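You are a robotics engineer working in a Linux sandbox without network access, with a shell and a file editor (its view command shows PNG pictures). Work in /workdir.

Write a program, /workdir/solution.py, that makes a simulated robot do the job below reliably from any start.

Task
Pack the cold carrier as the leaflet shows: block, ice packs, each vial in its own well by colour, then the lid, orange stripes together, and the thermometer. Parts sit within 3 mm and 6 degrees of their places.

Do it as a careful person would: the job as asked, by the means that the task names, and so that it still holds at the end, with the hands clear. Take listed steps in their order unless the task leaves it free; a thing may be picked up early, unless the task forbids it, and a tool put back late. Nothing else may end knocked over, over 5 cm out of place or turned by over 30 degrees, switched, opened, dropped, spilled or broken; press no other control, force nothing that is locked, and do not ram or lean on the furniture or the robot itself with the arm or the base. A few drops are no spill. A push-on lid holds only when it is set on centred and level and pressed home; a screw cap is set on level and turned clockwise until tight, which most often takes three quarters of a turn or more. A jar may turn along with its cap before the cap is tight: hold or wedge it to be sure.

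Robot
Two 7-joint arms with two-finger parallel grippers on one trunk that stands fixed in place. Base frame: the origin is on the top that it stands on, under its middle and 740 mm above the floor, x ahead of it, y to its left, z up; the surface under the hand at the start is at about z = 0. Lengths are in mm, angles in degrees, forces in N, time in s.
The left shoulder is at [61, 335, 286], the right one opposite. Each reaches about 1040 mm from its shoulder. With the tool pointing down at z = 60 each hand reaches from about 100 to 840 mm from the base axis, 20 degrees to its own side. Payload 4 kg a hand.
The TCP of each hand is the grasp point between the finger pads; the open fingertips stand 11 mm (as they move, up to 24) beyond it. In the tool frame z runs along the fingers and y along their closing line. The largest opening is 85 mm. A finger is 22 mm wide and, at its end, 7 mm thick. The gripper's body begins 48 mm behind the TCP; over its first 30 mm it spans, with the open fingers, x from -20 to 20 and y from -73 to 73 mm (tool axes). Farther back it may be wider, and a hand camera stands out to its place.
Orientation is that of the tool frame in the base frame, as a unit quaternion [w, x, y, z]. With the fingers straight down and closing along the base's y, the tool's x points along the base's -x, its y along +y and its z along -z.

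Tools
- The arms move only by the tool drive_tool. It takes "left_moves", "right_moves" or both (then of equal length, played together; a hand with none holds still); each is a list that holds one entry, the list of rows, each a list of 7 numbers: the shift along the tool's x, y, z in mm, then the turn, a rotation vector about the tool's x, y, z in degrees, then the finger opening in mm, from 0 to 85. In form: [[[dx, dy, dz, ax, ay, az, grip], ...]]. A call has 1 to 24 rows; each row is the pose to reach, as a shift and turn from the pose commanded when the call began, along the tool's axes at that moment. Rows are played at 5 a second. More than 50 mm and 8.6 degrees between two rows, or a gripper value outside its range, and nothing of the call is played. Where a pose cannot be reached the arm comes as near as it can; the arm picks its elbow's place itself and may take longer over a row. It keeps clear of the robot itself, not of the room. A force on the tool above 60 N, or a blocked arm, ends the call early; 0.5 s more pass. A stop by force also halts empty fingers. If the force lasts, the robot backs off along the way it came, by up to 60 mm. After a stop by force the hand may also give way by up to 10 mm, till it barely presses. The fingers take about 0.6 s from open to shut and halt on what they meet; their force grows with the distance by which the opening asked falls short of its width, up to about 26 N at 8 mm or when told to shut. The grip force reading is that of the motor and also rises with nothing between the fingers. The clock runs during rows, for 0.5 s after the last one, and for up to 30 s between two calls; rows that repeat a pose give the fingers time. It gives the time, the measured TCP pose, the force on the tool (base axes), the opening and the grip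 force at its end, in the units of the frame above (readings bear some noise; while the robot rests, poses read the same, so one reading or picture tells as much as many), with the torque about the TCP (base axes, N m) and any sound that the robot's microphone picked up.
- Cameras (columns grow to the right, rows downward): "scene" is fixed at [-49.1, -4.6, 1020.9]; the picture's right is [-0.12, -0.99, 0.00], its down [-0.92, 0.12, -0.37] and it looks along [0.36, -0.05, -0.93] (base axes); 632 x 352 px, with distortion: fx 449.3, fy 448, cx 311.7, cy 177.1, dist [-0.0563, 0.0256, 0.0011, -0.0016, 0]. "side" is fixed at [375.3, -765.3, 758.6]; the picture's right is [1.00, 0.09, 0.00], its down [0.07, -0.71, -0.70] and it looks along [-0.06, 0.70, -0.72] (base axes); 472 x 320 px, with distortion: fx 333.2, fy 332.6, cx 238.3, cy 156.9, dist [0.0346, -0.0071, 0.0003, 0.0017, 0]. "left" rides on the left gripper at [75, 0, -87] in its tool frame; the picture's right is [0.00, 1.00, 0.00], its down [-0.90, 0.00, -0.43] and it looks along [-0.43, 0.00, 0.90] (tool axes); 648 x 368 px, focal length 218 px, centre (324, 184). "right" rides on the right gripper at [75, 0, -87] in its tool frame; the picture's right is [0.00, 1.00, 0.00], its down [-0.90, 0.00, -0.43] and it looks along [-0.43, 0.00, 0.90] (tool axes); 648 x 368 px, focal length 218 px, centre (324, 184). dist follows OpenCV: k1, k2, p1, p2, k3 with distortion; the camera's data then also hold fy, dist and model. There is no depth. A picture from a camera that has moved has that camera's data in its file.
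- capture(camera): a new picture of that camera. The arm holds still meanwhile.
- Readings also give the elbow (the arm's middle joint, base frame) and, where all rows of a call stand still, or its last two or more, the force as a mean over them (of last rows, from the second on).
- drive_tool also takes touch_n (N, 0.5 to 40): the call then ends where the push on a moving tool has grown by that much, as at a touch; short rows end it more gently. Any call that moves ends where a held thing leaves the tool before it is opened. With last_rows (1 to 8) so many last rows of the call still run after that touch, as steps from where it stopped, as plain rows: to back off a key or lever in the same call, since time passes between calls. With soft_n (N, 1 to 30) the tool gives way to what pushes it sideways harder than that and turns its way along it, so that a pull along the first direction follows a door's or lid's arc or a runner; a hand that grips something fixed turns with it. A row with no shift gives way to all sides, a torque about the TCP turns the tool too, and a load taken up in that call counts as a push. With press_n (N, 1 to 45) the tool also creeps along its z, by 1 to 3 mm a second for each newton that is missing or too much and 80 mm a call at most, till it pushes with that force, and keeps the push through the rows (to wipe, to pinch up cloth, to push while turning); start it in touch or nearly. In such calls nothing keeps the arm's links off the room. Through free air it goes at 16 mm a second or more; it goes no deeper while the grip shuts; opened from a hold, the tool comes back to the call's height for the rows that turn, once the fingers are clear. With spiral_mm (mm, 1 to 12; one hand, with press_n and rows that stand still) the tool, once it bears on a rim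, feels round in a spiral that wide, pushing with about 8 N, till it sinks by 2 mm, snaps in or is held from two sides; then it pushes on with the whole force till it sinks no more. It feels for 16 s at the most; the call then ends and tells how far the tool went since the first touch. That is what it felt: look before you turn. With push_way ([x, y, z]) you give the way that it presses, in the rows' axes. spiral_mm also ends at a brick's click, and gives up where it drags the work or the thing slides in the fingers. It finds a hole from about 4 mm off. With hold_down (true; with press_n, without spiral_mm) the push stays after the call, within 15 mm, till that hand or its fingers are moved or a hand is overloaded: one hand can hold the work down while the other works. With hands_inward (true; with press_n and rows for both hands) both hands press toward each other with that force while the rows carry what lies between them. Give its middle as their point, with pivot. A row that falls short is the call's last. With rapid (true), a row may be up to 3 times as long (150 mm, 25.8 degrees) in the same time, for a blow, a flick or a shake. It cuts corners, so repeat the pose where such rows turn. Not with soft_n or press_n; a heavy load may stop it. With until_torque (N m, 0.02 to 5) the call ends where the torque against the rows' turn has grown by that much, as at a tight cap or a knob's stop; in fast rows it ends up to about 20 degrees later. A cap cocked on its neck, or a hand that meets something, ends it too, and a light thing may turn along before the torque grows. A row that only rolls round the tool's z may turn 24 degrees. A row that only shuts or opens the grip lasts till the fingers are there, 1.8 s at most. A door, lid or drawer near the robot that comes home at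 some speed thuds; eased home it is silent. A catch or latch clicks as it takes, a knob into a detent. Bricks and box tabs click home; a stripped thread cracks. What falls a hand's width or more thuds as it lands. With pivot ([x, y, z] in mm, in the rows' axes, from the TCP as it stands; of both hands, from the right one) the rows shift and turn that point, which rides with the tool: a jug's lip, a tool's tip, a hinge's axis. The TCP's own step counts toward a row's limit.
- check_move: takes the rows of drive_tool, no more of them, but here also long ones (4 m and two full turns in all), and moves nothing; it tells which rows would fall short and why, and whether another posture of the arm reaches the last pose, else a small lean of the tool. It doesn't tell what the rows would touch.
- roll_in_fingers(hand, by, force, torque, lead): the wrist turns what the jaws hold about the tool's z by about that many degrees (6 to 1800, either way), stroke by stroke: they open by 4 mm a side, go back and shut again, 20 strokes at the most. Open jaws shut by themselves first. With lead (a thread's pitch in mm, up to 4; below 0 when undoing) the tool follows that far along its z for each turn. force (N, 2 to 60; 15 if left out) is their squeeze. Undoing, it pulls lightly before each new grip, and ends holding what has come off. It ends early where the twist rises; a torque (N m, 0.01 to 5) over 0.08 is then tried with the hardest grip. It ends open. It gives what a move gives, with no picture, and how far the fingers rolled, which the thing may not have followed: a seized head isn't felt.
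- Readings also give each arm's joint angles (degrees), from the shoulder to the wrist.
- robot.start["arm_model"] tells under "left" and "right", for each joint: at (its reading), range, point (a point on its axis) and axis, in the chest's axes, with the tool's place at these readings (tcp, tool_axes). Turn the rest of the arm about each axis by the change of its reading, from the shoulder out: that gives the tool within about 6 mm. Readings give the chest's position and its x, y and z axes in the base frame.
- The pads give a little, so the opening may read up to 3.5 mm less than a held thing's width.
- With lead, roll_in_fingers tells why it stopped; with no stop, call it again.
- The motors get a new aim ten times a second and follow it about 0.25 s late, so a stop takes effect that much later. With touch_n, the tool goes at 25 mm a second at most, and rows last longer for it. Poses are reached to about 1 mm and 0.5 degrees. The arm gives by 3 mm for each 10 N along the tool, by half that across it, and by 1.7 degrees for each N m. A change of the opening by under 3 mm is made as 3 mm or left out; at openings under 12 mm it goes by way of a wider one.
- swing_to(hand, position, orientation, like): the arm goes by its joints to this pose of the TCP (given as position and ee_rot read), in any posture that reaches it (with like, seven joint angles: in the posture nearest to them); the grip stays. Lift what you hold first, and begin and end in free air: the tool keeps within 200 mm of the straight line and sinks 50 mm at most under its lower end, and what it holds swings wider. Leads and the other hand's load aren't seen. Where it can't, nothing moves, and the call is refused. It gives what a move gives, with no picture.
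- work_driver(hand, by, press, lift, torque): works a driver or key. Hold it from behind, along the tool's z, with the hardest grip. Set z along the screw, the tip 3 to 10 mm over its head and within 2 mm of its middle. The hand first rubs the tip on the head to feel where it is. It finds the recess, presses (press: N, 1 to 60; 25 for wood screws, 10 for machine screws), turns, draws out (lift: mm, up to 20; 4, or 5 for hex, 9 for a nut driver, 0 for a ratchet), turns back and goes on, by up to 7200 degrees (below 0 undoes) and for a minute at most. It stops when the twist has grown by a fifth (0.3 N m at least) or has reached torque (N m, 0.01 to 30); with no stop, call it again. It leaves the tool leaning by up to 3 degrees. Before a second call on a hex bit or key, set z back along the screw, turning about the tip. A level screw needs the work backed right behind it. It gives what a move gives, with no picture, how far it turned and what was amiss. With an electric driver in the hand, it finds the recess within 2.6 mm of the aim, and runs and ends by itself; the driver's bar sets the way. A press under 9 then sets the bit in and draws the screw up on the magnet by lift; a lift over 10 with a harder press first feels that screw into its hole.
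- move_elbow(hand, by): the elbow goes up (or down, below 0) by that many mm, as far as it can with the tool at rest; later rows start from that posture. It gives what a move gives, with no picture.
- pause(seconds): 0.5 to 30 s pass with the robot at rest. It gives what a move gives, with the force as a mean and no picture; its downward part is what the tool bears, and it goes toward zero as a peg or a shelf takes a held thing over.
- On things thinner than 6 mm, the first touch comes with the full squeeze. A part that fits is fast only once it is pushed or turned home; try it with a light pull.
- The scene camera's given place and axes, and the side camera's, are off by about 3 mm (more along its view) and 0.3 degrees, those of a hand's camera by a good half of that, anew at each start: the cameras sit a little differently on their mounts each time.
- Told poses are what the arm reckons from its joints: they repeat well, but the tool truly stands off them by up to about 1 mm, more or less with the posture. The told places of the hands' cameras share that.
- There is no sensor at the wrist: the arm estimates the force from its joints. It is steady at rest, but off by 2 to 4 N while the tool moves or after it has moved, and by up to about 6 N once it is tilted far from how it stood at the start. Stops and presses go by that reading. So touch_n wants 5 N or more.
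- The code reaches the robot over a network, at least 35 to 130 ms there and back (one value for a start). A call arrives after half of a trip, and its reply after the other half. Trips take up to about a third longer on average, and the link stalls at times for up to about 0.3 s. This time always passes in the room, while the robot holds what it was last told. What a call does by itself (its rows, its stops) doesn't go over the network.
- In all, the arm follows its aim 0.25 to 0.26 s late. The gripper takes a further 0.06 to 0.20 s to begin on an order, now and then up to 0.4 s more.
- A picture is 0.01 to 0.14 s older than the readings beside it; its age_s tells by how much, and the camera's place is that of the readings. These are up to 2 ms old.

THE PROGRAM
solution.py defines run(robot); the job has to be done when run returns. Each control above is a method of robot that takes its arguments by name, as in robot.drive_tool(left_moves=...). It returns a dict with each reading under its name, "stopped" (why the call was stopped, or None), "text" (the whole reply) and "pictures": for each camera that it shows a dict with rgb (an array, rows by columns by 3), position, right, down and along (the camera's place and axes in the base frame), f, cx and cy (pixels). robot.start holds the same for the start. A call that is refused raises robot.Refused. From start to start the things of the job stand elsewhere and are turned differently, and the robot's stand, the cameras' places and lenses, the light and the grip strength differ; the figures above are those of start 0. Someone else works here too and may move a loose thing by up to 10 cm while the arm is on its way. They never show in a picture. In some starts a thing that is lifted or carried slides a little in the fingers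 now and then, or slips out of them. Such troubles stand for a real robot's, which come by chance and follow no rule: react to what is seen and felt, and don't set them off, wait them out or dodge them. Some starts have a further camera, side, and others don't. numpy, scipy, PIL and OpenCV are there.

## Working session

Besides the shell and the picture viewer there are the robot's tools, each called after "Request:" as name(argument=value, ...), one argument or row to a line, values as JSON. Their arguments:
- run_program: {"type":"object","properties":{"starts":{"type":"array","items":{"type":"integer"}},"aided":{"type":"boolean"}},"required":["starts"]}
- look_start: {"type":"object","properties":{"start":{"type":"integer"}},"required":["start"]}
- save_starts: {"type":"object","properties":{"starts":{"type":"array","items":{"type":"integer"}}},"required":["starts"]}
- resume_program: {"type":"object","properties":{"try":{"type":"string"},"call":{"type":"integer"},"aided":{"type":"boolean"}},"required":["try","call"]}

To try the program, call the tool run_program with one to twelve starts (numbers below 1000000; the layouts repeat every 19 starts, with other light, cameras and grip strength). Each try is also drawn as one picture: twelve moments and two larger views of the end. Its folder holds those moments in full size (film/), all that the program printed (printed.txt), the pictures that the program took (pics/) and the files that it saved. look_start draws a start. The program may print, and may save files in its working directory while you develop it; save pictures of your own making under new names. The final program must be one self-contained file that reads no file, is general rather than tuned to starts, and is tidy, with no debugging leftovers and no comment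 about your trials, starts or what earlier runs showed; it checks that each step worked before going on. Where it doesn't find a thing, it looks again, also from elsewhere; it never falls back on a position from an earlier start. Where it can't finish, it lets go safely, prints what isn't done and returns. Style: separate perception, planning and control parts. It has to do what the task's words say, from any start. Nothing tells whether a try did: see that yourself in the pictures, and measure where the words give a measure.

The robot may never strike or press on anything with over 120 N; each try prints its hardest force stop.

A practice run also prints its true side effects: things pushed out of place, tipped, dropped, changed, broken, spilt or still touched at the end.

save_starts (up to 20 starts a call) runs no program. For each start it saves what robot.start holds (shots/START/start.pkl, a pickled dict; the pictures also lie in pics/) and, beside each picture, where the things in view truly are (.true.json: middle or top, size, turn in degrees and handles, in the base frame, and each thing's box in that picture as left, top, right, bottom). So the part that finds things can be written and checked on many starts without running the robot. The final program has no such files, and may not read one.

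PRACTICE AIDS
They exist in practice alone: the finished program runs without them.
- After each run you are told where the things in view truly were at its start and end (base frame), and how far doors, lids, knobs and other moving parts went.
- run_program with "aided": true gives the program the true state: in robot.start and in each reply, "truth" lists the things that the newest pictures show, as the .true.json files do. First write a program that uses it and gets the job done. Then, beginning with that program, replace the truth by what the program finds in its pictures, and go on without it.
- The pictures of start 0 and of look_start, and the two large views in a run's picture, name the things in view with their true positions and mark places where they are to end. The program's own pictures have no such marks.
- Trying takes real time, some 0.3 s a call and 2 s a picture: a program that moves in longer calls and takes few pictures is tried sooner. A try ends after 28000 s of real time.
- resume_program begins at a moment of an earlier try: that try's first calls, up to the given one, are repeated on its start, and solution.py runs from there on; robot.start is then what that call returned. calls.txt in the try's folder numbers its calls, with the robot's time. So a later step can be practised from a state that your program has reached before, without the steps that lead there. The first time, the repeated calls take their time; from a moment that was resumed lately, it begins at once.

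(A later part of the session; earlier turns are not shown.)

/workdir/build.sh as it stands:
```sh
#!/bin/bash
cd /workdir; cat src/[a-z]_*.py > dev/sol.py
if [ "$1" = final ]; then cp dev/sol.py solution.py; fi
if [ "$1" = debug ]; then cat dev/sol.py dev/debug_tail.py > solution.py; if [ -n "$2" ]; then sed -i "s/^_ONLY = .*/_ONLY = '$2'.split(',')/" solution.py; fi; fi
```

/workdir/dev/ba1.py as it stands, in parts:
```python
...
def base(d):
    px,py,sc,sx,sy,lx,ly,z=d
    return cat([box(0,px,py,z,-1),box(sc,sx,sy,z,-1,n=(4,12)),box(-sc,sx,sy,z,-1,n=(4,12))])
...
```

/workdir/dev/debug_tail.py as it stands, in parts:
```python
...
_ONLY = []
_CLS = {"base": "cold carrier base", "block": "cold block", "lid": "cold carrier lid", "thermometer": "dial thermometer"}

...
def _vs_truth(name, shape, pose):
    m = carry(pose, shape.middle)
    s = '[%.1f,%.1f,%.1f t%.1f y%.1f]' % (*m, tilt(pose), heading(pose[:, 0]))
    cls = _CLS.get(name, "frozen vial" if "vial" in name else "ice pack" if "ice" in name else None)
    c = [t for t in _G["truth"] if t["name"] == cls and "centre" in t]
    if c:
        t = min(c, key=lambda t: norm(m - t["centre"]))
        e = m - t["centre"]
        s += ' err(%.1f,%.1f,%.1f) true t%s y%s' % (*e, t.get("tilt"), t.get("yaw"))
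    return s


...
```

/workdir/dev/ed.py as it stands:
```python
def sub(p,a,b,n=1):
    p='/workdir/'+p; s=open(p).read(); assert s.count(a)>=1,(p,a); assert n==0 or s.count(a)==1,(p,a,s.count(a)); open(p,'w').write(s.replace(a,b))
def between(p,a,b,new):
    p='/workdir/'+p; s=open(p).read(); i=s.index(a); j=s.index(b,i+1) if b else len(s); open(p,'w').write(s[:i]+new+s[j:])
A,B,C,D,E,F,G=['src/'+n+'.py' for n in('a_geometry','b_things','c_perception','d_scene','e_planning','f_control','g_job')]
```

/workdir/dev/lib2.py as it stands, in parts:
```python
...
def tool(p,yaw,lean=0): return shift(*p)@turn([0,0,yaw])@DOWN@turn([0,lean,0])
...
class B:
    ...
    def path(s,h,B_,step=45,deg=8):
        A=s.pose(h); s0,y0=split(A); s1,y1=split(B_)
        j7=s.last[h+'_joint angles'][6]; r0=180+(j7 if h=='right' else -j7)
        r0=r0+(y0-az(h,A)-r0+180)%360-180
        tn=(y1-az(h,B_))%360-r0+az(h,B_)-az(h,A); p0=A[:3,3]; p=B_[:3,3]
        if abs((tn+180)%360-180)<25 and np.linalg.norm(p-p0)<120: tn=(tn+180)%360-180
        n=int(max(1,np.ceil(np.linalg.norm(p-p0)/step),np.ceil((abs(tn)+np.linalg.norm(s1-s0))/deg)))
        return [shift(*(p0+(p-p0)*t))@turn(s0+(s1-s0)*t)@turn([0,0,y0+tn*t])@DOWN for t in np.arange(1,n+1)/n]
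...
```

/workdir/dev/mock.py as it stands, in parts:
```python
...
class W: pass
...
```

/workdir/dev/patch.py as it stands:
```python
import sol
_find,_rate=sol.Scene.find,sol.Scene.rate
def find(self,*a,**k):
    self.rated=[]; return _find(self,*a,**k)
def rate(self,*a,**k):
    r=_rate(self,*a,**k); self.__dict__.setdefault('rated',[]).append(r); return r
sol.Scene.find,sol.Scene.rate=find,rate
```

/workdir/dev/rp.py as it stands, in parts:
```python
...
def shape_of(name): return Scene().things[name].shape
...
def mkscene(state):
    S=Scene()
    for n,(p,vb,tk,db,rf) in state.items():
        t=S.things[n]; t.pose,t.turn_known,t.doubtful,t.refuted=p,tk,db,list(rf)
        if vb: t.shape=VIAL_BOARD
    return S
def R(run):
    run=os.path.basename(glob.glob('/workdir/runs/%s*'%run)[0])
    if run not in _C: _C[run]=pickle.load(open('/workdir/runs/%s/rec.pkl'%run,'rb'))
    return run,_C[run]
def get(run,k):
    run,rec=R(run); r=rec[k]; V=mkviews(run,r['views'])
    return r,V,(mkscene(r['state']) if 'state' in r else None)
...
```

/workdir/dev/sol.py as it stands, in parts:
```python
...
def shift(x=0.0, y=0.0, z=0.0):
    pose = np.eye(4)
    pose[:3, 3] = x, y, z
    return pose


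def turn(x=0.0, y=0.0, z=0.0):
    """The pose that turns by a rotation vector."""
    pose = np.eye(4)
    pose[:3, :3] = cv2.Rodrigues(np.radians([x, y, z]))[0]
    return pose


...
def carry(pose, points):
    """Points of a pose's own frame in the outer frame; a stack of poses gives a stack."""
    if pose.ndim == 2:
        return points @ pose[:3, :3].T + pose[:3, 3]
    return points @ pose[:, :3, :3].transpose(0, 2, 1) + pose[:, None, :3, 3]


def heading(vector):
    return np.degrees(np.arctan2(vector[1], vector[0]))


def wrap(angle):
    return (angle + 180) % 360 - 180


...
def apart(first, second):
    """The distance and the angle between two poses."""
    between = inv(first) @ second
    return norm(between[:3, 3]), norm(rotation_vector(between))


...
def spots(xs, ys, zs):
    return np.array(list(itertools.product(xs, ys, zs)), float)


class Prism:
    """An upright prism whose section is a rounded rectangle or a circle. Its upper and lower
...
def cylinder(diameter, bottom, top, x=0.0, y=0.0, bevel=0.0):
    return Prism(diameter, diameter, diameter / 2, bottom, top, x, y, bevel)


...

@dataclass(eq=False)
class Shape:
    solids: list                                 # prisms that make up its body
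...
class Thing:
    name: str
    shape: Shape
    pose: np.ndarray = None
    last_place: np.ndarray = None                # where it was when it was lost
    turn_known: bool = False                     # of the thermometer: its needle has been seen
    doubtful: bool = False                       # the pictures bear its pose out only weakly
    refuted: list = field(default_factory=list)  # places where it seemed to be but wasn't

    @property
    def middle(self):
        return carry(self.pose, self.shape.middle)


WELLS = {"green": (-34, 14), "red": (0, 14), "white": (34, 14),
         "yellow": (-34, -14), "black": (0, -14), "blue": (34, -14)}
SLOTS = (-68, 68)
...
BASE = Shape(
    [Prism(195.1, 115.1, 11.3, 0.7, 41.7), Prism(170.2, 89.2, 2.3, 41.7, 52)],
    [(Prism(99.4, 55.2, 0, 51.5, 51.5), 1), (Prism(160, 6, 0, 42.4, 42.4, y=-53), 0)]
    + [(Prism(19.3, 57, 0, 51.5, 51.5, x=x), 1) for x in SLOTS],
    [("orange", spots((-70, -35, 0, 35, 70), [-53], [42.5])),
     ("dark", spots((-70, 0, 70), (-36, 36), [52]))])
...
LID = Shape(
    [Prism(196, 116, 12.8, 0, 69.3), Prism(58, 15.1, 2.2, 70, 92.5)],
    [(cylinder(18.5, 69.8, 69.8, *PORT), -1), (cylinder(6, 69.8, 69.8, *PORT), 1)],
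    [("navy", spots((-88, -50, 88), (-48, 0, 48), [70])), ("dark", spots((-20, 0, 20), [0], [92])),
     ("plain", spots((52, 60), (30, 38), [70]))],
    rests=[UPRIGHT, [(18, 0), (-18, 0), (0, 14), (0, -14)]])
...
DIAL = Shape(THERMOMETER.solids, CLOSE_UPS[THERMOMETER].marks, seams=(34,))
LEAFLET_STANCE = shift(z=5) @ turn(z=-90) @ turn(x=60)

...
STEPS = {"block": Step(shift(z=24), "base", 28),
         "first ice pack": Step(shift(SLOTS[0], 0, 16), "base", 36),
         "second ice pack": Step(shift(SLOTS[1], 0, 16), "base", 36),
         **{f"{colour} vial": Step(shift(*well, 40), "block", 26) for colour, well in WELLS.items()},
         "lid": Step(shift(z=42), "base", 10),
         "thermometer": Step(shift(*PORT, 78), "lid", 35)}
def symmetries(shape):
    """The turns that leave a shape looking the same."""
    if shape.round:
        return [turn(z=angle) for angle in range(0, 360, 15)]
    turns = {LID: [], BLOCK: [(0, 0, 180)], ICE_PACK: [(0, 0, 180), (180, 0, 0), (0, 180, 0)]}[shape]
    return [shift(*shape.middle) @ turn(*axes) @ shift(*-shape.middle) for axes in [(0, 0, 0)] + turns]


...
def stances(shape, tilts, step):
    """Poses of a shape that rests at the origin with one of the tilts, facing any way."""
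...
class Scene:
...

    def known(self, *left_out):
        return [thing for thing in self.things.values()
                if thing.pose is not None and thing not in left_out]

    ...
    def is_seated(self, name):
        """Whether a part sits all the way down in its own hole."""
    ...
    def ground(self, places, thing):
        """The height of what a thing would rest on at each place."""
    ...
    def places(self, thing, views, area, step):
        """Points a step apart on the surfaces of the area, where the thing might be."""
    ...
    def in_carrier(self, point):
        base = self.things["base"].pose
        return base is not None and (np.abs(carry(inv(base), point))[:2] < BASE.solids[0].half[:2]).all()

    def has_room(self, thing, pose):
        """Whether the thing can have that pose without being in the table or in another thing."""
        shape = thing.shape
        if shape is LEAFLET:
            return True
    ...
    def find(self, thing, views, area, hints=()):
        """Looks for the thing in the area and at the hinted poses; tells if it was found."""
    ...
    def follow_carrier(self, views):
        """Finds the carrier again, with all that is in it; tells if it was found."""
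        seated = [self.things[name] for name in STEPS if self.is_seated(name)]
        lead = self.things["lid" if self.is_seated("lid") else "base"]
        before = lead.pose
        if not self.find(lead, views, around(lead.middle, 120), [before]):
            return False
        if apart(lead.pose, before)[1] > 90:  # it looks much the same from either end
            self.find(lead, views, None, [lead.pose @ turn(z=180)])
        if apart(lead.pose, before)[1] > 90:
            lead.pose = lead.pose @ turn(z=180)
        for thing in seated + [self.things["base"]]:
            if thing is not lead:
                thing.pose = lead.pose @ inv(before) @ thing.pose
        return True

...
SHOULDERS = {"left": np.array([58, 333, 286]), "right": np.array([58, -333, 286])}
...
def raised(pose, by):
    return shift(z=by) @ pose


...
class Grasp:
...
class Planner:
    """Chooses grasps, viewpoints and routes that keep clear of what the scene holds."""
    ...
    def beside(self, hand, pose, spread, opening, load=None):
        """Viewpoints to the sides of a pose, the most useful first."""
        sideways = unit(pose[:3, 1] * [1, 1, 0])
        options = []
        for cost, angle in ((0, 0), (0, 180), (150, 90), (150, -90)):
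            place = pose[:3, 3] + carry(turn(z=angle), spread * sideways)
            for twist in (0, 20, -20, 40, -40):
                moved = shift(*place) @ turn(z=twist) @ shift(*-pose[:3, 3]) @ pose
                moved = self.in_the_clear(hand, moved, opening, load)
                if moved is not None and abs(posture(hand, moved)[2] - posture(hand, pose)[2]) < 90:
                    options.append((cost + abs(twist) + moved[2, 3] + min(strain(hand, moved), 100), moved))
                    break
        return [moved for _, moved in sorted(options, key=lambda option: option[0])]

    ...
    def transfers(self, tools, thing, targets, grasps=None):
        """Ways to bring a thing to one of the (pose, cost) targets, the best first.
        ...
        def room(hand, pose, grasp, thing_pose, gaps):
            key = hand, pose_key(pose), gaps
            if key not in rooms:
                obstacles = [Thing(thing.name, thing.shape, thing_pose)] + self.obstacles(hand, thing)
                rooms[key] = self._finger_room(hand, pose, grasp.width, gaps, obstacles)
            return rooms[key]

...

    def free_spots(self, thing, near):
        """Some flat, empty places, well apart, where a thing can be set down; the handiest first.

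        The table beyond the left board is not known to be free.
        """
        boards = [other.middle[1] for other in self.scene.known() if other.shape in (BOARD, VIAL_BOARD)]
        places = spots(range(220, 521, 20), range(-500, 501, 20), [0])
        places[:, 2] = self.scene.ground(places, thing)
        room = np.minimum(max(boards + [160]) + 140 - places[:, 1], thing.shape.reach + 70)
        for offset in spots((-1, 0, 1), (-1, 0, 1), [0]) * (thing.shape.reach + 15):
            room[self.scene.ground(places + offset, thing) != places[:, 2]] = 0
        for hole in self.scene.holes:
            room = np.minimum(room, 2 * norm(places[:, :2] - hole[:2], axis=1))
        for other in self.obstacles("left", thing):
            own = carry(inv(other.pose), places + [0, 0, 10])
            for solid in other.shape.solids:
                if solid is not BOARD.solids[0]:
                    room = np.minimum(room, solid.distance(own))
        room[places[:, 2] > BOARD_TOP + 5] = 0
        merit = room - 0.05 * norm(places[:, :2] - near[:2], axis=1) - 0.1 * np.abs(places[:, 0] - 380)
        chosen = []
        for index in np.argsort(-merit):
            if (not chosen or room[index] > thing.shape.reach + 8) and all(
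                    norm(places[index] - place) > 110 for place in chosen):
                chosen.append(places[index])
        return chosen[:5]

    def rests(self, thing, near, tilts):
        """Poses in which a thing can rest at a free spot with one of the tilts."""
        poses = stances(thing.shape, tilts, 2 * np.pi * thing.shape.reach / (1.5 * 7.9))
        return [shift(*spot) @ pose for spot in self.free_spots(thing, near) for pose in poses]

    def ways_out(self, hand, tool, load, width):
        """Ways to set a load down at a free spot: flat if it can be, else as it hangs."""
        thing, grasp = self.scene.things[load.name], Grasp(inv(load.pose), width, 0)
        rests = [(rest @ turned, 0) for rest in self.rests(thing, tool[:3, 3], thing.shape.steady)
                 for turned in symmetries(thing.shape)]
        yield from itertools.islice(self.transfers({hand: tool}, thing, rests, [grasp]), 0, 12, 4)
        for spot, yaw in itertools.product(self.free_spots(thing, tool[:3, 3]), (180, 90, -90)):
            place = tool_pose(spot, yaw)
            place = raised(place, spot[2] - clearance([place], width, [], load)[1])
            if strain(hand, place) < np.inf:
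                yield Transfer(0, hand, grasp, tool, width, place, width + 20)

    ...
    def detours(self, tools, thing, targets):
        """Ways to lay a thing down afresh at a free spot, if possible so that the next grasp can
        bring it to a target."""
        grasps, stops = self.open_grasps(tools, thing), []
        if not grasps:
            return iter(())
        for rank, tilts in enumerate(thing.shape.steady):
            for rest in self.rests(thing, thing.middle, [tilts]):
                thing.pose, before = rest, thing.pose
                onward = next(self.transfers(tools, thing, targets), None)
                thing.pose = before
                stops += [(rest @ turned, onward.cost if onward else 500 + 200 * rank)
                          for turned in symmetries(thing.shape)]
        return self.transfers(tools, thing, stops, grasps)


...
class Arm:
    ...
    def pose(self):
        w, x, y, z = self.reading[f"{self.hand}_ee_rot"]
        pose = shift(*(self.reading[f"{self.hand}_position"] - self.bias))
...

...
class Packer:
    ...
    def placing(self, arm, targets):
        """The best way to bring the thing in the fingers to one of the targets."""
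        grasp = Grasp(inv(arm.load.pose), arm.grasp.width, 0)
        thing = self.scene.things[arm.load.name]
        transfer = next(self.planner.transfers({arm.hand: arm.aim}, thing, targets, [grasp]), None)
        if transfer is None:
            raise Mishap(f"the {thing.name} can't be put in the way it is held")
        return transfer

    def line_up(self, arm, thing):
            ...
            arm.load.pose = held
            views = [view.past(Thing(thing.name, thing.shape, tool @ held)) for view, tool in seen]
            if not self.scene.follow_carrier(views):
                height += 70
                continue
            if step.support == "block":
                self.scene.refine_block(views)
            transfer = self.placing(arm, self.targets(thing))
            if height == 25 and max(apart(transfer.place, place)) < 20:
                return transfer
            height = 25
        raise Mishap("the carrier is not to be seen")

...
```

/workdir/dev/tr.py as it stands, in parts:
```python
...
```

View /workdir/view/rp.png

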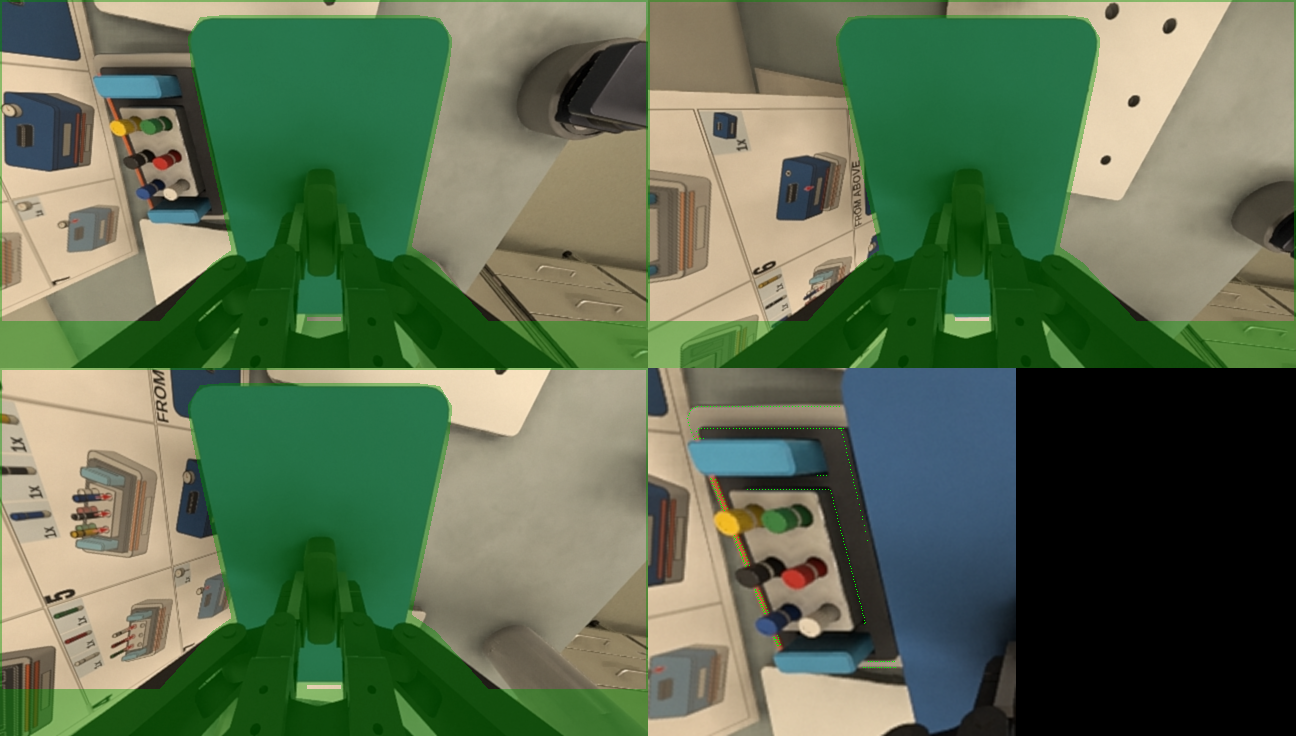

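```bash
cd /workdir/dev; export OMP_NUM_THREADS=1 OPENBLAS_NUM_THREADS=1; cat > e1.py <<'E'
from ed import *
sub(B,'''    refuted: list = field(default_factory=list)  # places where it seemed to be but wasn't
''','''    refuted: list = field(default_factory=list)  # places where it seemed to be but wasn't
    parts: tuple = ()                            # other things that its shape takes in
''')
sub(B,'''LEAFLET_STANCE =''','''# The carrier with everything in it that goes under the lid.
PACKED = Shape(
    BASE.solids + [Prism(97, 53.2, 1.5, 52, 66)] + [Prism(17.9, 55.6, 5, 52, 80, x=x) for x in SLOTS]
    + [cylinder(12.8, 66, 90, *well) for well in WELLS.values()],
    BASE.marks[1:2], BASE.patches[1:] + [("ice", spots(SLOTS, (-18, 0, 18), [80]))])
LEAFLET_STANCE =''')
sub(D,'''    def known(self, *left_out):
''','''    def known(self, *left_out):
        left_out += sum((thing.parts for thing in left_out), ())
''')
between(D,'''        seated = [self.things[name] for name in STEPS if self.is_seated(name)]''','''        if not self.find(lead''','''        base = self.things["base"]
        riders = (base, *(self.things[name] for name in STEPS if self.is_seated(name)))
        lead = self.things["lid"] if self.is_seated("lid") else base
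        if lead is base and all(self.is_seated(f"{colour} vial") for colour in WELLS):
            lead = Thing("packed carrier", PACKED, base.pose, parts=riders)
        before = lead.pose
''')
sub(D,'''for thing in seated + [self.things["base"]]:''','for thing in riders:')
sub(E,'''        for cost, angle in ((0, 0), (0, 180), (150, 90), (150, -90)):
            place = pose[:3, 3] + carry(turn(z=angle), spread * sideways)
''','''        for side, (cost, across, along) in itertools.product(
                (1, -1), ((0, spread, 0), (90, spread, 60), (90, spread, -60), (180, 0, spread))):
            place = pose[:3, 3] + side * (across * sideways + along * np.cross([0, 0, 1], sideways))
''')
sub(E,'''        for offset in spots((-1, 0, 1), (-1, 0, 1), [0]) * (thing.shape.reach + 15):
            room[self.scene.ground(places + offset, thing) != places[:, 2]] = 0
''','''        for offset in spots((-1, 0, 1), (-1, 0, 1), [0]):
            near_by, beyond = (self.scene.ground(places + offset * distance, thing)
                               for distance in (min(thing.shape.reach + 15, 75), thing.shape.reach + 15))
            room[(np.abs(near_by - places[:, 2]) > 5) | (beyond > places[:, 2] + 5)] = 0
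''')
sub(G,'''        thing = self.scene.things[arm.load.name]
        transfer = next(''','''        thing = self.scene.things[arm.load.name]
        if thing.shape is not LID:
            targets = targets + [(raised(pose, 4), cost + 150) for pose, cost in targets]
        transfer = next(''')
sub(G,'''"""The best way to bring the thing in the fingers to one of the targets."""''','''"""The best way to bring the thing in the fingers to one of the targets; where the fingers
        lack room, a little short of it."""''')
sub(G,'''            if height == 25 and max(apart(transfer.place, place)) < 20:''','''            if max(apart(transfer.place, place)) < (20 if height == 25 else 4):''')
sub('dev/debug_tail.py','_CLS = {','_CLS = {"packed carrier": "cold carrier base", ')
sub('dev/debug_tail.py','''    m = carry(pose, shape.middle)
    s =''','''    m = carry(pose, (BASE if shape is PACKED else shape).middle)
    s =''')
E
python e1.py; cd ..; ./build.sh; cd dev; cat > pk.py <<'E'
from rp import *
for d in sorted(glob.glob('/workdir/runs/02[456]*')+glob.glob('/workdir/runs/01[89]*')):
    if not os.path.exists(d+'/rec.pkl'): continue
    run,rec=R(os.path.basename(d))
    for k,r in enumerate(rec):
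        if r['kind']!='find' or r['name']!='base' or not r['views'][0]['load'] or r['views'][0]['load'][0]!='lid' or not r['area']: continue
        r,V,S=get(run,k); t=[t for t in r['truth'] if t['name']=='cold carrier base']
        if not t: continue
        t=t[0]; b=S.things['base']; p0=b.pose
        S.find(b,V,r['area'],r['hints']); s0=max(s for s,_ in S.rated); e0=b.middle-t['centre']; a0=wrap(heading(b.pose[:,0])-t['yaw']); b.pose=p0
        out=''
        for off in (0,1):
            S=mkscene(r['state']); b=S.things['base']
            if off:
                M=shift(*b.middle)@shift(40,-50)@turn(z=15)@shift(*-b.middle)
                for th in [b]+[S.things[n] for n in STEPS if S.is_seated(n)]: th.pose=M@th.pose
            t0=time.time(); ok=S.follow_carrier(V); s=max(s for s,_ in S.rated)
            out+=' | %s %.2f %s %.1f %.1fs'%(ok,s,(b.middle-t['centre']).round(1),wrap(heading(b.pose[:,0])-t['yaw']),time.time()-t0)
        print(run[9:],k,'%.2f'%s0,e0.round(1),'%.1f'%a0,out,flush=True)
E
python pk.py
```

```text
Traceback (most recent call last):
  File "/workdir/dev/pk.py", line 1, in <module>
    from rp import *
  File "/workdir/dev/rp.py", line 5, in <module>
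    from tv import draw, crop
  File "/workdir/dev/tv.py", line 2, in <module>
    from data import *
  File "/workdir/dev/data.py", line 2, in <module>
    from pk import *
  File "/workdir/dev/pk.py", line 4, in <module>
    run,rec=R(os.path.basename(d))
            ^
NameError: name 'R' is not defined
```

```bash
cd /workdir/dev; mv pk.py packed_test.py; ls; ls -la __pycache__ | grep -i "pk\|data"; grep -l "pk import\|import pk" *.py; cat data.py; cat tv.py cache.py | head -70
```

```text
ba.py
ba1.py
c1.py
cache.py
cl.py
cl0.py
data.py
dbg1.py
debug_tail.py
dims.py
dm2.py
dm3.py
e1.py
ed.py
ex.py
fa.py
fcal.py
fcal2.py
fcal3.py
fe.py
fing.py
fv.py
ins.py
ld.py
lds.py
lg.sh
lib0.py
lib1.py
lib2.py
mc.py
mc2.py
mem.py
mock.py
mont.py
p1.py
p2.py
p3.py
packed_test.py
patch.py
rp.py
s1.py
s2.py
s3.py
sol.py
t1.py
t2.py
tab.py
th1.py
th2.py
tr.py
tv.py
w1.py
w2.py
w3.py
data.py
fing.py
import sys; sys.path.insert(0,'/workdir/dev')
from pk import *
from tr import truth as shot_truth
import os
COL=['black','blue','green','red','white','yellow']
def get(s):
    d=glob.glob('/workdir/runs/0*_start%d/truth.pkl'%s)[0]; T=pickle.load(open(d,'rb')); P=load(os.path.dirname(d).split('/')[-1])
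    D={}; v=[t for t in T if t['name']=='frozen vial']; assert len(v)==6
    for c,t in zip(COL,v): D[c]=t
    for k,t in enumerate(t for t in T if t['name']=='ice pack'): D['ice%d'%k]=t
    for k,n in dict(base='cold carrier base',block='cold block',lid='cold carrier lid',th='dial thermometer',vb='vial board',ib='ice pack board',leaf='cold carrier leaflet').items():
        D[k]=[t for t in T if t['name']==n][0]
    return P,D
import sys; sys.path.insert(0,'/workdir/dev')
from data import *
from sol import *
import sol, time
import fcal3, fcal
def told(p):
    T=np.eye(4); T[:3,0]=p['right']; T[:3,1]=p['down']; T[:3,2]=p['along']; T[:3,3]=p['position']
    U,_,V=np.linalg.svd(T[:3,:3]); T[:3,:3]=U@V; return T
def views(P):
    cal={}
    for h in('left','right'):
        E=[fcal.one(p,np.array([11.45,42.87,44.25,49.5,-26.13]),1)[0] for p in P if p['hand']==h and p['read'][h+'_gripper_width']>84][:5]
        if not E: continue
        e=np.median(E,0); cal[h]=shift(*(CAMERA_MOUNT[:3,:3].T@e[:3]))@turn(*e[3:6])
    V=[]
    for p in P:
        v=View(p,told(p)@cal[p['hand']],p['read'][p['hand']+'_gripper_width']); v.name=p['file'].split('/')[-1][1:-4]; v.hand=p['hand']; V.append(v)
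    return V
SHAPES=dict(base=BASE,block=BLOCK,lid=LID,th=THERMOMETER,vb=BOARD,ib=BOARD,ice0=ICE_PACK,ice1=ICE_PACK,**VIALS)
def true_things(D):
    out={}
    for k,sh in SHAPES.items():
        t=D[k]; h={'vb':38}.get(k,t['size'][2])
        out[k]=Thing(k,sh,shift(*t['centre'])@turn(z=t['yaw'])@turn(x=t['tilt'])@shift(z=-h/2))
    return out
def draw(v,thing,others=(),im=None,s=1,o=(0,0),col=(0,255,0),sp=2.0):
    ol=Outline.of(thing.shape,sp); pts,_,uv,al,ln=(a[0] for a in ol.project(v,thing.pose[None]))
    use=(ln>0)&~ol.hidden(v,thing.pose,pts,others)
    for q in uv[use]: 
        x,y=np.round((q-o+.5)*s-.5).astype(int)
        if 0<=y<im.shape[0]-1 and 0<=x<im.shape[1]-1: im[y:y+1+(s>3),x:x+1+(s>3)]=col
def crop(v,thing,others=(),size=400,gain=1.0,sp=2.0,extra=()):
    c=carry(inv(v.camera),thing.middle); uv=v.pixels(c); r=int(thing.shape.reach*1.25*v.focal/c[2])+4
    o=np.round(uv-r).astype(int); im=cv2.getRectSubPix(np.clip(v.rgb[:,:,::-1]*gain,0,255).astype('u1'),(2*r+1,2*r+1),tuple(map(float,o+r)))
    s=size/(2*r+1); im=cv2.resize(im,(size,size),interpolation=cv2.INTER_CUBIC)
    if sp: draw(v,thing,others,im,s,o,sp=sp)
    for t in extra: draw(v,t,others,im,s,o,(0,0,255),sp=sp)
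    return im
LEVEL=(20,20,.3,.1,.1,20); FREE=(20,20,20,20,20,20)
import sys; sys.path.insert(0,'/workdir/dev')
from tv import *
def cams(s):
    f='/workdir/view/cam%d.pkl'%s
    P,D=get(s)
    if not os.path.exists(f): pickle.dump([v.camera for v in views(P)],open(f,'wb'))
    return P,D,pickle.load(open(f,'rb'))
def gv(s,idx=None):
    P,D,C=cams(s); V=[]
    for k,(p,c) in enumerate(zip(P,C)):
        if idx is None or k in idx:
            v=View(p,c,p['read'][p['hand']+'_gripper_width']); v.name=p['file'].split('/')[-1][1:-4]; v.hand=p['hand']; V.append(v)
    return V,Dls: cannot access '__pycache__': No such file or directory
```

```bash
cd /workdir/dev; export OMP_NUM_THREADS=1 OPENBLAS_NUM_THREADS=1; ls ../runs/009_start59 | head -8; grep -n "dump" -B6 lib2.py | head -40; python - <<'E'
import pickle,glob
f=sorted(glob.glob('/workdir/runs/009_start59/p*.pkl'))[0]; p=pickle.load(open(f,'rb')); print(f,{k:(type(v).__name__,getattr(v,'shape','')) for k,v in p.items()})
E
```

```text
calls.txt
film
film.png
p000_start.pkl
p001_start.pkl
p002_hi.pkl
p003_hi.pkl
p004_hi.pkl
39-        M=s.pose(h)
40-        if not quiet: print('go',h[0],T[:3,3].round(1),'err',(M-T)[:3,3].round(1),rotvec(M@inv(T)).round(1),(s.last['stopped'] or '')[:200],'F',s.last[h+'_ft_force'],'w',s.last[h+'_gripper_width'],'t',s.last['time_s'],'j',np.round(s.last[h+'_joint angles']).astype(int))
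41-        return s.last
42-    def cap(s,c,name=None):
43-        r=s.r.capture(camera=c); s.truth=r.get('truth')
44-        pic=dict(r['pictures'][c]); pic['truth']=r.get('truth'); pic['read']={k:v for k,v in s.last.items() if k not in('pictures','truth','text')}; pic['hand']=c
45:        pickle.dump(pic,open('p%03d_%s.pkl'%(s.n,name or c),'wb')); s.n+=1
/workdir/runs/009_start59/p000_start.pkl {'position': ('ndarray', (3,)), 'right': ('ndarray', (3,)), 'down': ('ndarray', (3,)), 'along': ('ndarray', (3,)), 'f': ('float', ''), 'cx': ('float', ''), 'cy': ('float', ''), 'age_s': ('float', ''), 'rgb': ('ndarray', (368, 648, 3)), 'hand': ('str', ''), 'read': ('dict', ''), 'truth': ('list', '')}
```

```bash
cd /workdir/dev; export OMP_NUM_THREADS=1 OPENBLAS_NUM_THREADS=1; cat > pk.py <<'E'
import glob, pickle, json
import numpy as np, cv2
def load(run):
    out=[]
    for f in sorted(glob.glob('/workdir/runs/%s/p[0-9]*.pkl'%run)):
        p=pickle.load(open(f,'rb')); p['file']=f; out.append(p)
    return out
E
cd ..; git init -q 2>/dev/null; printf 'runs\nshots\npics\nview\nstart0\n' > .gitignore; git add -A >/dev/null 2>&1; git -c user.name=me -c user.email=me@x commit -qm wip 2>&1 | tail -1; cd dev; python s3.py "range(2,14)" 59 | cut -c1-400; python packed_test.py
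```

```text
bash: line 230: git: command not found
59 39s VB ('vb', 0) base 64/32(2s) leaf 65/27(1s) lid 71/12(2s) ib 70/0(2s) vb 69/28(2s) block 64/36(3s) ice1 64/6(2s) ice0 64/3(2s) green 62/-0(1s) red 59/-1(1s) yellow 55/-1(1s) black 60/10(4s) blue 62/7(4s) th 54/21(3s) white 41/18(8s)
88 72 0.36 [-0.  -1.2 -0.8] 0.1  | True 0.47 [ 0.3 -0.9 -0.7] -0.2 0.6s | True 0.47 [ 0.3 -1.4 -0.8] -0.3 0.6s
90 64 0.54 [2.2 0.4 0.5] 0.5  | True 0.52 [2.  0.4 0.3] 0.4 0.6s | True 0.52 [1.9 0.5 0.3] 0.4 0.6s
92 69 0.33 [ 1.8 -0.6 -0.2] -0.2  | True 0.51 [ 0.8  0.2 -0.2] -0.3 0.7s | True 0.51 [ 0.9  0.1 -0.2] -0.3 0.6s
93 62 0.37 [ 2.   0.8 -0.7] -0.2  | True 0.42 [ 0.6  1.1 -0.2] 0.1 0.6s | True 0.42 [ 1.   1.2 -0.4] -0.1 0.7s
94 62 0.46 [ 0.9  1.3 -2.1] -0.2  | True 0.53 [-0.   0.8 -0.8] -0.6 0.6s | True 0.52 [ 0.3  0.1 -0.7] -0.5 0.7s
96 62 0.39 [-4.4 11.1  0.9] 179.7  | True 0.53 [-1.1 -0.6  0.3] -0.4 0.6s | True 0.50 [-1.1 -0.6  0.4] -0.5 0.6s
102 64 0.44 [-0.6  0.1  0.2] -0.4  | True 0.52 [-0.  -0.4 -0.2] -0.5 0.6s | True 0.51 [ 0.2 -0.3 -0.4] -0.3 0.6s
103 62 0.47 [-0.2  1.9  0.1] 0.1  | True 0.51 [-1.2  0.9 -0. ] -0.2 0.6s | True 0.51 [-0.8  1.2  0.3] 0.1 0.8s
110 62 0.44 [ 0.3 -0.4 -0.7] -0.1  | True 0.51 [ 0.3 -0.6 -0.5] -0.1 0.6s | True 0.51 [ 0.3 -0.5 -0.6] -0.4 0.7s
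95 62 0.48 [ 0.8  0.2 -0.3] -0.3  | True 0.52 [0.  1.7 0.1] -0.3 0.5s | True 0.52 [0.2 1.1 0. ] -0.3 0.7s
100 63 0.47 [-0.3 -0.2 -0.3] 0.5  | True 0.52 [-0.7  0.4  0.1] 0.5 0.6s | True 0.52 [-0.5  0.3 -0. ] 0.5 0.7s
105 62 0.44 [-1.1 -0.2 -0.2] 0.3  | True 0.51 [ 0.3  0.8 -0.7] 0.2 0.6s | True 0.52 [ 0.5  0.8 -1. ] 0.0 0.7s
109 62 0.54 [2.  0.3 0.5] 0.6  | True 0.50 [1.1 0.  0.6] 0.3 0.6s | True 0.50 [1.1 0.2 0.5] 0.3 0.6s
101 66 0.55 [ 0.8 -0.1 -1. ] -0.2  | True 0.52 [-0.2  0.5 -0.5] -0.4 0.7s | True 0.52 [ 0.1  0.4 -0.6] -0.3 0.8s
104 67 0.46 [-0.1 -1.2  0.4] -0.2  | True 0.47 [-0.7 -0.8  0.5] 0.0 0.6s | True 0.46 [-1.1 -0.5  0.4] -0.1 0.6s
106 63 0.32 [ 0.1  0.1 -0.7] 0.3  | True 0.54 [ 1.1  0.3 -0.6] 0.3 0.7s | True 0.53 [ 1.2  0.4 -0.6] 0.3 0.7s
107 66 0.39 [-0.1  0.2  0.4] -0.4  | True 0.51 [ 2.   1.4 -0.7] -0.4 0.7s | True 0.51 [ 2.1  0.2 -0.1] -0.4 0.7s
108 64 0.31 [ 0.9 -1.6 -0.5] -0.3  | True 0.54 [ 0.7 -1.1 -0.5] -0.4 0.7s | True 0.54 [ 0.8 -1.2 -0.5] -0.4 0.6s
111 64 0.48 [ 2.   1.2 -1. ] -0.2  | True 0.54 [ 1.6  0.9 -0.8] -0.1 0.6s | True 0.54 [ 1.6  1.1 -0.8] -0.1 0.7s
112 66 0.46 [ 0.3  0.9 -1. ] -0.2  | True 0.44 [ 0.1  0.5 -0.8] -0.1 0.6s | True 0.43 [ 0.4  0.8 -1. ] -0.2 0.7s
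113 62 0.41 [ 0.4  0.8 -1.5] -0.5  | True 0.51 [ 0.3  0.3 -0.4] -0.5 0.5s | True 0.51 [ 0.4 -0.2 -0.4] -0.5 0.6s
114 62 0.40 [-0.1  0.8 -1.1] -0.2  | True 0.55 [-0.8  0.5 -1. ] -0.1 0.5s | True 0.55 [-0.7  0.9 -1.2] -0.2 0.6s
115 62 0.31 [ 0.7 -1.1 -0.4] -0.5  | True 0.56 [ 0.4 -2.1  0.5] -0.6 0.5s | True 0.56 [ 0.5 -2.   0.5] -0.5 0.6s
115 64 0.26 [ 0.7 -1.1 -0.4] -0.5  | True 0.47 [ 0.9 -2.3  0.9] -0.6 0.5s | True 0.46 [ 0.9 -2.2  1.2] -0.6 0.6s
115 66 0.57 [ 1.2 -0.9  0.1] -0.3  | True 0.56 [ 1.5 -2.   0.2] -0.3 0.5s | True 0.56 [ 1.4 -2.   0.2] -0.3 0.6s
115 68 0.28 [ 1.2 -0.9  0.1] -0.3  | True 0.56 [ 1.  -2.3  0.7] -0.6 0.6s | True 0.55 [ 1.1 -2.2  0.5] -0.5 0.6s
116 63 0.53 [-0.4  0.5 -0.9] -0.6  | True 0.55 [-0.8  0.4 -0.4] -0.5 0.6s | True 0.54 [-0.8  0.4 -0.4] -0.5 0.7s
116 65 0.59 [ 0.1 -0.3 -1.3] 0.5  | True 0.55 [-0.2 -0.5 -0.5] 0.5 0.6s | True 0.55 [-0.2 -0.6 -0.5] 0.5 0.7s
117 62 0.45 [ 0.7 -0.3 -0.6] -0.6  | True 0.55 [ 0.2 -0.6 -0.4] -0.2 0.6s | True 0.55 [ 0.3 -0.4 -0.4] -0.3 0.7s
```

```bash
cd /workdir; rm -f .gitignore; mkdir -p bak; cp -r src bak/src_$(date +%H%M); cd dev; export OMP_NUM_THREADS=1 OPENBLAS_NUM_THREADS=1; cat > t1.py <<'E'
from rp import *
seen=set()
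for d in sorted(glob.glob('/workdir/runs/02[456]*')+glob.glob('/workdir/runs/01[89]*')):
    if not os.path.exists(d+'/rec.pkl'): continue
    run,rec=R(os.path.basename(d)); out=''
    for k,r in enumerate(rec[:-1]):
        if r['kind']!='load' or (run,r['name']) in seen or r['name'] not in ('lid','block','second ice pack','thermometer','blue vial'): continue
        seen.add((run,r['name'])); S=mkscene(rec[k+1]['state']); P=Planner(S); hand=r['views'][0]['cap'][1]
        load=Thing(r['name'],shape_of(r['name']),r['pose']); W=list(P.ways_out(hand,r['tool'],load,r['opening']))
        out+=' %s %s:%d/%d%s'%(hand[0],r['name'][:5],sum(w.cost>0 for w in W),len(W),W[0].place[:2,3].round().astype(int) if W and r['name']=='lid' else '')
    print(run[9:],out,flush=True)
E
python t1.py; (python mock.py "[0]" "range(59,68)" 2>&1 | tail -12) > /tmp/m1.txt 2>&1 & (python mock.py "[0]" "range(68,78)" 2>&1 | tail -12) > /tmp/m2.txt 2>&1; wait; cat /tmp/m1.txt /tmp/m2.txt | cut -c1-200 | grep -vc " ok "
```

```text
88  l block:3/6 l secon:3/9 l blue :3/15 l lid:2/5[338 -60] r therm:0/9
90  r block:3/15 l secon:3/12 r blue :3/18 l lid:2/5[300 380] r therm:0/9
92  r block:3/9 l secon:3/12 r blue :3/18 l lid:3/9[380 160] r therm:3/18
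93  r block:3/12 r secon:3/15 r blue :3/12 l lid:3/8[300 200] r therm:0/15
94  l block:3/5 l secon:3/5 l blue :3/18 l lid:2/5[340 -60] r therm:3/12
96  l block:3/8 l secon:3/6 l blue :3/18 l lid:2/5[379 401] l therm:0/15
100  r block:3/14 l secon:3/9
101  r block:3/9 l secon:3/11
102  r block:3/9 l secon:3/18 r blue :3/18 l lid:2/5[360 200] r therm:0/15
103  l block:0/0 l secon:3/6 l blue :3/15 l lid:0/0 l therm:0/15
110  r block:3/6 l secon:3/12 r blue :3/18 l lid:3/12[440 220] r therm:0/15
95  r block:3/9 l secon:3/11 r blue :3/18 l lid:3/9[381 180] r therm:0/15
100  r block:3/9 r secon:3/18 r blue :3/18 r lid:3/9[ 340 -280] r therm:0/15
104  r block:3/12 r secon:3/18
105  l block:3/5 l secon:3/8 l blue :3/15 l lid:2/5[317 -60] r therm:3/9
109  r block:3/15 l secon:3/12 r blue :3/18 l lid:2/5[300 380] r therm:0/9
111  r block:3/9 l secon:3/12 r blue :3/18
101  r block:3/9 r secon:3/18 r blue :3/18 l lid:3/9[360 160] r therm:0/15
104  r block:3/12 r secon:3/18 r blue :3/12 l lid:3/8[300 200] r therm:3/17
106  r block:3/6 l secon:3/5 r blue :3/17 l lid:3/9[340 160] r therm:3/18
107  l block:3/6 l secon:3/9 l blue :3/15 l lid:2/5[337 -60] r therm:0/9
108  r block:3/6 l secon:3/9 r blue :3/18 l lid:3/9[380 160] r therm:0/15
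111  r block:3/9 l secon:3/12 r blue :3/18 l lid:3/9[380 180] r therm:3/18
112  r block:3/12 r secon:3/15 r blue :3/12 l lid:3/8[300 200] r therm:0/15
113  l block:3/5 l secon:3/5 l blue :3/18 l lid:2/5[340 -60] r therm:2/11
114  r block:3/9 l secon:3/11 r blue :3/18 l lid:3/9[380 180] r therm:0/15
115  l block:3/8 l secon:3/6 l blue :3/18 l lid:2/5[379 401]
116  l block:3/8 l secon:3/8 l blue :3/15 l lid:3/9[380 400] l therm:3/18
117  r block:3/6 l secon:3/9 r blue :3/18 l lid:3/9[360 180] r therm:3/18
24
```

```bash
cd /workdir/dev; export OMP_NUM_THREADS=1 OPENBLAS_NUM_THREADS=1; tail -12 /tmp/m1.txt | cut -c1-200; cat mock.py
```

```text
    self.verify(arm, thing)
    ~~~~~~~~~~~^^^^^^^^^^^^
  File "/workdir/dev/sol.py", line 2063, in verify
    self.scene.follow_carrier(views)
    ~~~~~~~~~~~~~~~~~~~~~~~~~^^^^^^^
  File "/workdir/dev/sol.py", line 1121, in follow_carrier
    if not self.find(lead, views, around(lead.middle, 120), [before]):
           ~~~~~~~~~^^^^^^^^^^^^^^^^^^^^^^^^^^^^^^^^^^^^^^^^^^^^^^^^^
  File "/workdir/dev/mock.py", line 62, in find
    T=W.true.things[thing.name]
      ~~~~~~~~~~~~~^^^^^^^^^^^^
KeyError: 'packed carrier'
"""Kinematic dry run of the real Packer with perfect perception. mock.py [-v] [-d SEED..] starts"""
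import sys; sys.path.insert(0,'/workdir/dev')
import pickle, time, sol
from sol import *
from p1 import load_scene, desc
VERB=False
class W: pass
class FakeView:
    def __init__(s,camera): s.camera=camera; s.eye=camera[:3,3]
    def from_tool(s,t): return s
    def past(s,l): return s
    def sees(s,p):
        c=carry(inv(s.camera),p); return c[2]>20 and abs(c[0]/c[2])<1.4 and -0.8<c[1]/c[2]<0.6 and c[2]<520
def say(*a):
    if VERB: print('   ',*a)
def note(*a): W.notes.append(' '.join(map(str,a))); say('NOTE',*a)
def rest_z(name,pose):
    T=W.true.things[name]; skin=carry(pose,T.shape.skin); keep=T.pose; T.pose=None
    g=W.true.ground(skin,T); T.pose=keep
    return (skin[:,2]-g).min()
class MockArm(Arm):
    def __init__(s,robot,hand):
        s.hand=hand; s.aim=s._pose=tool_pose((440,np.sign(SHOULDERS[hand][1])*330,310),0 if False else 100); s.order=85; s._w=85; s.load=s.grasp=None; s.lens=np.eye(4); s.reading={'stopped':None}; s.held=None
    pose=property(lambda s:s._pose); width=property(lambda s:s._w)
    def can_follow(s,path): return can_pass(s.hand,[s.aim]+path)
    def swing(s,pose): s.aim=s._pose=pose; W.swings+=1
    def _drive(s,poses,**o):
        W.calls+=1; W.rows+=len(poses); assert len(poses)<=24,len(poses)
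        for a,b in zip([s.aim]+poses,poses):
            d,an=apart(a,b); assert d<50 and an<8.6,(d,an)
        if not can_pass(s.hand,[s.aim]+poses): note('unreachable',desc(poses[-1]))
        s.reading={'stopped':None}; end=poses[-1]
        if s.held and 'touch_n' in o:
            n,rel=s.held; p=end@rel; seat=W.true.seat(n); T=W.true.things[n]
            m=carry(p,T.shape.middle); ms=carry(seat,T.shape.middle)
            gap=m[2]-ms[2] if norm((m-ms)[:2])<3 else rest_z(n,p)
            if gap<0: end=raised(end,-gap); s.reading={'stopped':'touch'}; poses=[q for q in poses if q[2,3]>end[2,3]]+[end]
        obs=[t for t in W.true.known() if not(s.held and t.name==s.held[0])]
        g=clearance(poses,max(s._w,10),obs+[STAND])[0]
        if g<-2.0: note('hand hits %.1f'%g,desc(end))
        s._pose=s.aim=end
        if s.held and s.order>0:
            n,rel=s.held; s.held=None; W.true.things[n].pose=end@rel
        if not s.held:
            s._w=min(s.order,85)
            if s.order==0:
                for t in W.true.known():
                    if t.name in STEPS and norm(t.middle-end[:3,3])<70:
                        rel=inv(t.pose)@end
                        for gr in grasps_of(t.shape):
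                            if t.shape.round:
                                k=lambda q:np.array([np.hypot(*q[:2,3]),q[2,3],20*q[2,2],20*q[2,1],20*q[2,0]]); ok=norm(k(rel)-k(gr.pose))<1.5
                            else: ok=max(apart(rel,gr.pose))<4
                            if ok and not s.held: s.held=(t.name,inv(rel)); s._w=gr.width
                if s.held: W.true.things[s.held[0]].pose=None; W.since=0; W.last=end[:3,3]
        elif W.drop(s): s.held=None; s._w=0
        if s.load and abs(s.width-s.grasp.width)>5: raise Mishap('the %s has slipped'%s.load.name)
        return not s.reading['stopped']
    def take_picture(s): W.pics+=1; return None,s._pose@CAMERA_MOUNT,s._pose
    def look(s): W.pics+=1; return FakeView(s._pose@CAMERA_MOUNT),s._pose
def find(self,thing,views,area,hints=()):
    T=W.true.things[thing.name]
    if T.pose is None or not any(v.sees(T.middle) for v in views): return False
    m=T.middle
    if not(area and area[0]<=m[0]<=area[1] and area[2]<=m[1]<=area[3]) and not any(norm(carry(h,T.shape.middle)-m)<5 for h in hints): return False
    thing.pose=T.pose.copy(); thing.doubtful=False; thing.turn_known=thing.shape is THERMOMETER and tilt(T.pose)<60; return True
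Scene.find=find; Scene.review=lambda *a:None; Scene.refine_block=lambda *a:None
sol.measure_load=lambda load,*a:load.pose; sol.read_dial=lambda *a:None; sol.Arm=MockArm
def survey(self):
    for h in SURVEY:
        a=self.use(h); self.straighten(a)
        for p in SURVEY[h]: self.move(a,tool_pose((*p,300)))
    for n,t in W.true.things.items(): s=self.scene.things[n]; s.pose=t.pose.copy(); s.shape=t.shape; s.turn_known=False
    self.scene.holes=list(W.true.holes)
Packer.first_survey=survey
_pick=Packer.pick
def pick(self,arm,thing,tr):
    if tr.cost>60: W.odd.append('%s %s c%d %s>%s'%(thing.name,arm.hand[0],tr.cost,desc(tr.pick),desc(tr.place)))
    say('pick',thing.name,arm.hand,'c%d'%tr.cost,desc(tr.pick),desc(tr.place)); _pick(self,arm,thing,tr)
Packer.pick=pick
def random_pose(name,near,rng,reach,tilts=None):
    T=W.true.things[name]; keep=T.pose; T.pose=None
    for _ in range(300):
        xy=near[:2]+rng.uniform(-reach,reach,2)
        if norm(xy-near[:2])>reach or xy[0]<90: continue
        if tilts is None: p=shift(*(xy-near[:2]),0)@keep
        else: p=shift(*xy,0)@turn(z=rng.uniform(0,360))@stances(T.shape,[tilts[rng.integers(len(tilts))]],50)[0]
        p=raised(p,-rest_z(name,p)); skin=carry(p,T.shape.skin); g=W.true.ground(skin,T)
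        if np.ptp(g)>0 or g.max()>20: continue
        gap=min(min(so.distance(carry(inv(o.pose),skin)).min() for so in o.shape.solids if so is not BOARD.solids[0]) for o in W.true.known()+[STAND] if o.shape is not BOARD)
        if gap>2: T.pose=keep; return p
    T.pose=keep; return None
FALL={BLOCK:[(0,0),(0,0),(90,0),(180,0)],ICE_PACK:[(0,90),(0,90),(90,0)],LID:[(0,0)],THERMOMETER:[(90,0),(180,0)]}
def trial(s,seed):
    W.true=load_scene(s); W.notes=[]; W.odd=[]; W.calls=W.rows=W.pics=W.swings=0; W.since=0
    rng=np.random.default_rng(seed*100+s); victims=list(rng.choice(list(STEPS),2,replace=False)) if seed else []
    def drop(a):
        W.since+=1; n=a.held[0]
        if n in victims and W.since>=1 and a._pose[2,3]>120:
            T=W.true.things[n]; p=random_pose(n,a._pose[:3,3]*[1,1,0]+(a._pose[:3,3]-W.last)*-(1 if rng.uniform()<.7 else rng.uniform(0,1)),rng,80,FALL.get(T.shape,[(90,0)]))
            if p is not None:
                victims.remove(n); T.pose=p; W.odd.append('DROP %s at %s t%d'%(n,T.middle.round(),tilt(p))); say(W.odd[-1]); return True
        W.last=a._pose[:3,3]
    W.drop=drop; W.last=np.zeros(3)
    P=Packer(None); out=[]; sol.print=lambda *a:(out.append(a[0]),say(a[0])); t=time.time()
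    try: P.pack(); res='ok'
    except (Mishap,Unfinished) as e: res='**FAIL %s'%e
    P.leave()
    if res=='ok' and not all(W.true.is_seated(n) for n in STEPS): res='**NOT SEATED'
    print(s,s%19,'seed',seed,res,'calls',W.calls,'rows',W.rows,'pics',W.pics,'swings',W.swings-2,'%.0fs'%(time.time()-t))
    for l in ([o for o in W.odd if 'DROP' in o][-1:]+W.odd[-2:] if res!='ok' else [])+[o for o in out if 'slipped' not in o][:2]+W.notes[:1]: print('      ',l)
    sys.stdout.flush()
if __name__=='__main__':
    a=sys.argv[1:]; VERB='-v' in a; a=[x for x in a if x!='-v']
    for seed in eval(a[0]):
        for s in eval(a[1]): trial(s,seed)
```

```bash
cd /workdir/dev; export OMP_NUM_THREADS=1 OPENBLAS_NUM_THREADS=1; cat > e1.py <<'E'
from ed import *
sub('dev/mock.py',"    T=W.true.things[thing.name]\n    if T.pose is None or not any","    T=W.true.things.get(thing.name,W.true.things['base'])\n    if T.pose is None or not any")
sub(E,'''    def free_spots(self, thing, near):
        """Some flat, empty places, well apart, where a thing can be set down; the handiest first.
''','''    def free_spots(self, thing, near, hands):
        """Flat, empty places, well apart, where the hands can set a thing down; the handiest first.
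''')
sub(E,'''        places[:, 2] = self.scene.ground(places, thing)
        room =''','''        spans = np.array([norm((places - SHOULDERS[hand])[:, :2], axis=1) for hand in hands])
        places = places[((spans > 240) & (spans < 640)).any(axis=0)]
        places[:, 2] = self.scene.ground(places, thing)
        room =''')
between(E,'''    def rests(self, thing, near, tilts):''','''        yield from itertools.islice(self.transfers({hand: tool}''','''    def ways_out(self, hand, tool, load, width):
        """Ways to set a load down at a free spot: flat if it can be, else as it hangs."""
        thing, grasp = self.scene.things[load.name], Grasp(inv(load.pose), width, 0)
        free = self.free_spots(thing, tool[:3, 3], [hand])
        rests = [(rest @ turned, 0) for rest in resting_poses(thing.shape, thing.shape.steady, free)
                 for turned in symmetries(thing.shape)]
''')
sub(E,'itertools.product(self.free_spots(thing, tool[:3, 3]), (180, 90, -90))','itertools.product(free, (180, 90, -90))')
sub(E,'''        for rank, tilts in enumerate(thing.shape.steady):
            for rest in self.rests(thing, thing.middle, [tilts]):
''','''        free = self.free_spots(thing, thing.middle, tools)
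        for rank, tilts in enumerate(thing.shape.steady):
            for rest in resting_poses(thing.shape, [tilts], free):
''')
sub(E,'''@dataclass
class Transfer:''','''def resting_poses(shape, tilts, places):
    """Poses in which a shape rests at one of the places with one of the tilts, facing eight ways."""
    poses = stances(shape, tilts, 2 * np.pi * shape.reach / (1.5 * 7.9))
    return [shift(*place) @ pose for place in places for pose in poses]


@dataclass
class Transfer:''')
E
python e1.py; cd ..; ./build.sh; cd dev; python t1.py | grep "^103\|:0/0"; (python mock.py "[0]" "range(59,68)" 2>&1 | tail -12) > /tmp/m1.txt 2>&1 & (python mock.py "[0]" "range(68,78)" 2>&1 | tail -12) > /tmp/m2.txt 2>&1; wait; cat /tmp/m1.txt /tmp/m2.txt | cut -c1-200 | grep -v " ok "; cat /tmp/m1.txt /tmp/m2.txt | grep -c " ok "
```

```text
103  l block:3/6 l secon:3/12 l blue :3/17 l lid:3/9[400 400] l therm:0/15
19
```

```bash
cd /workdir; ./build.sh debug
```

```text
(no output)
```

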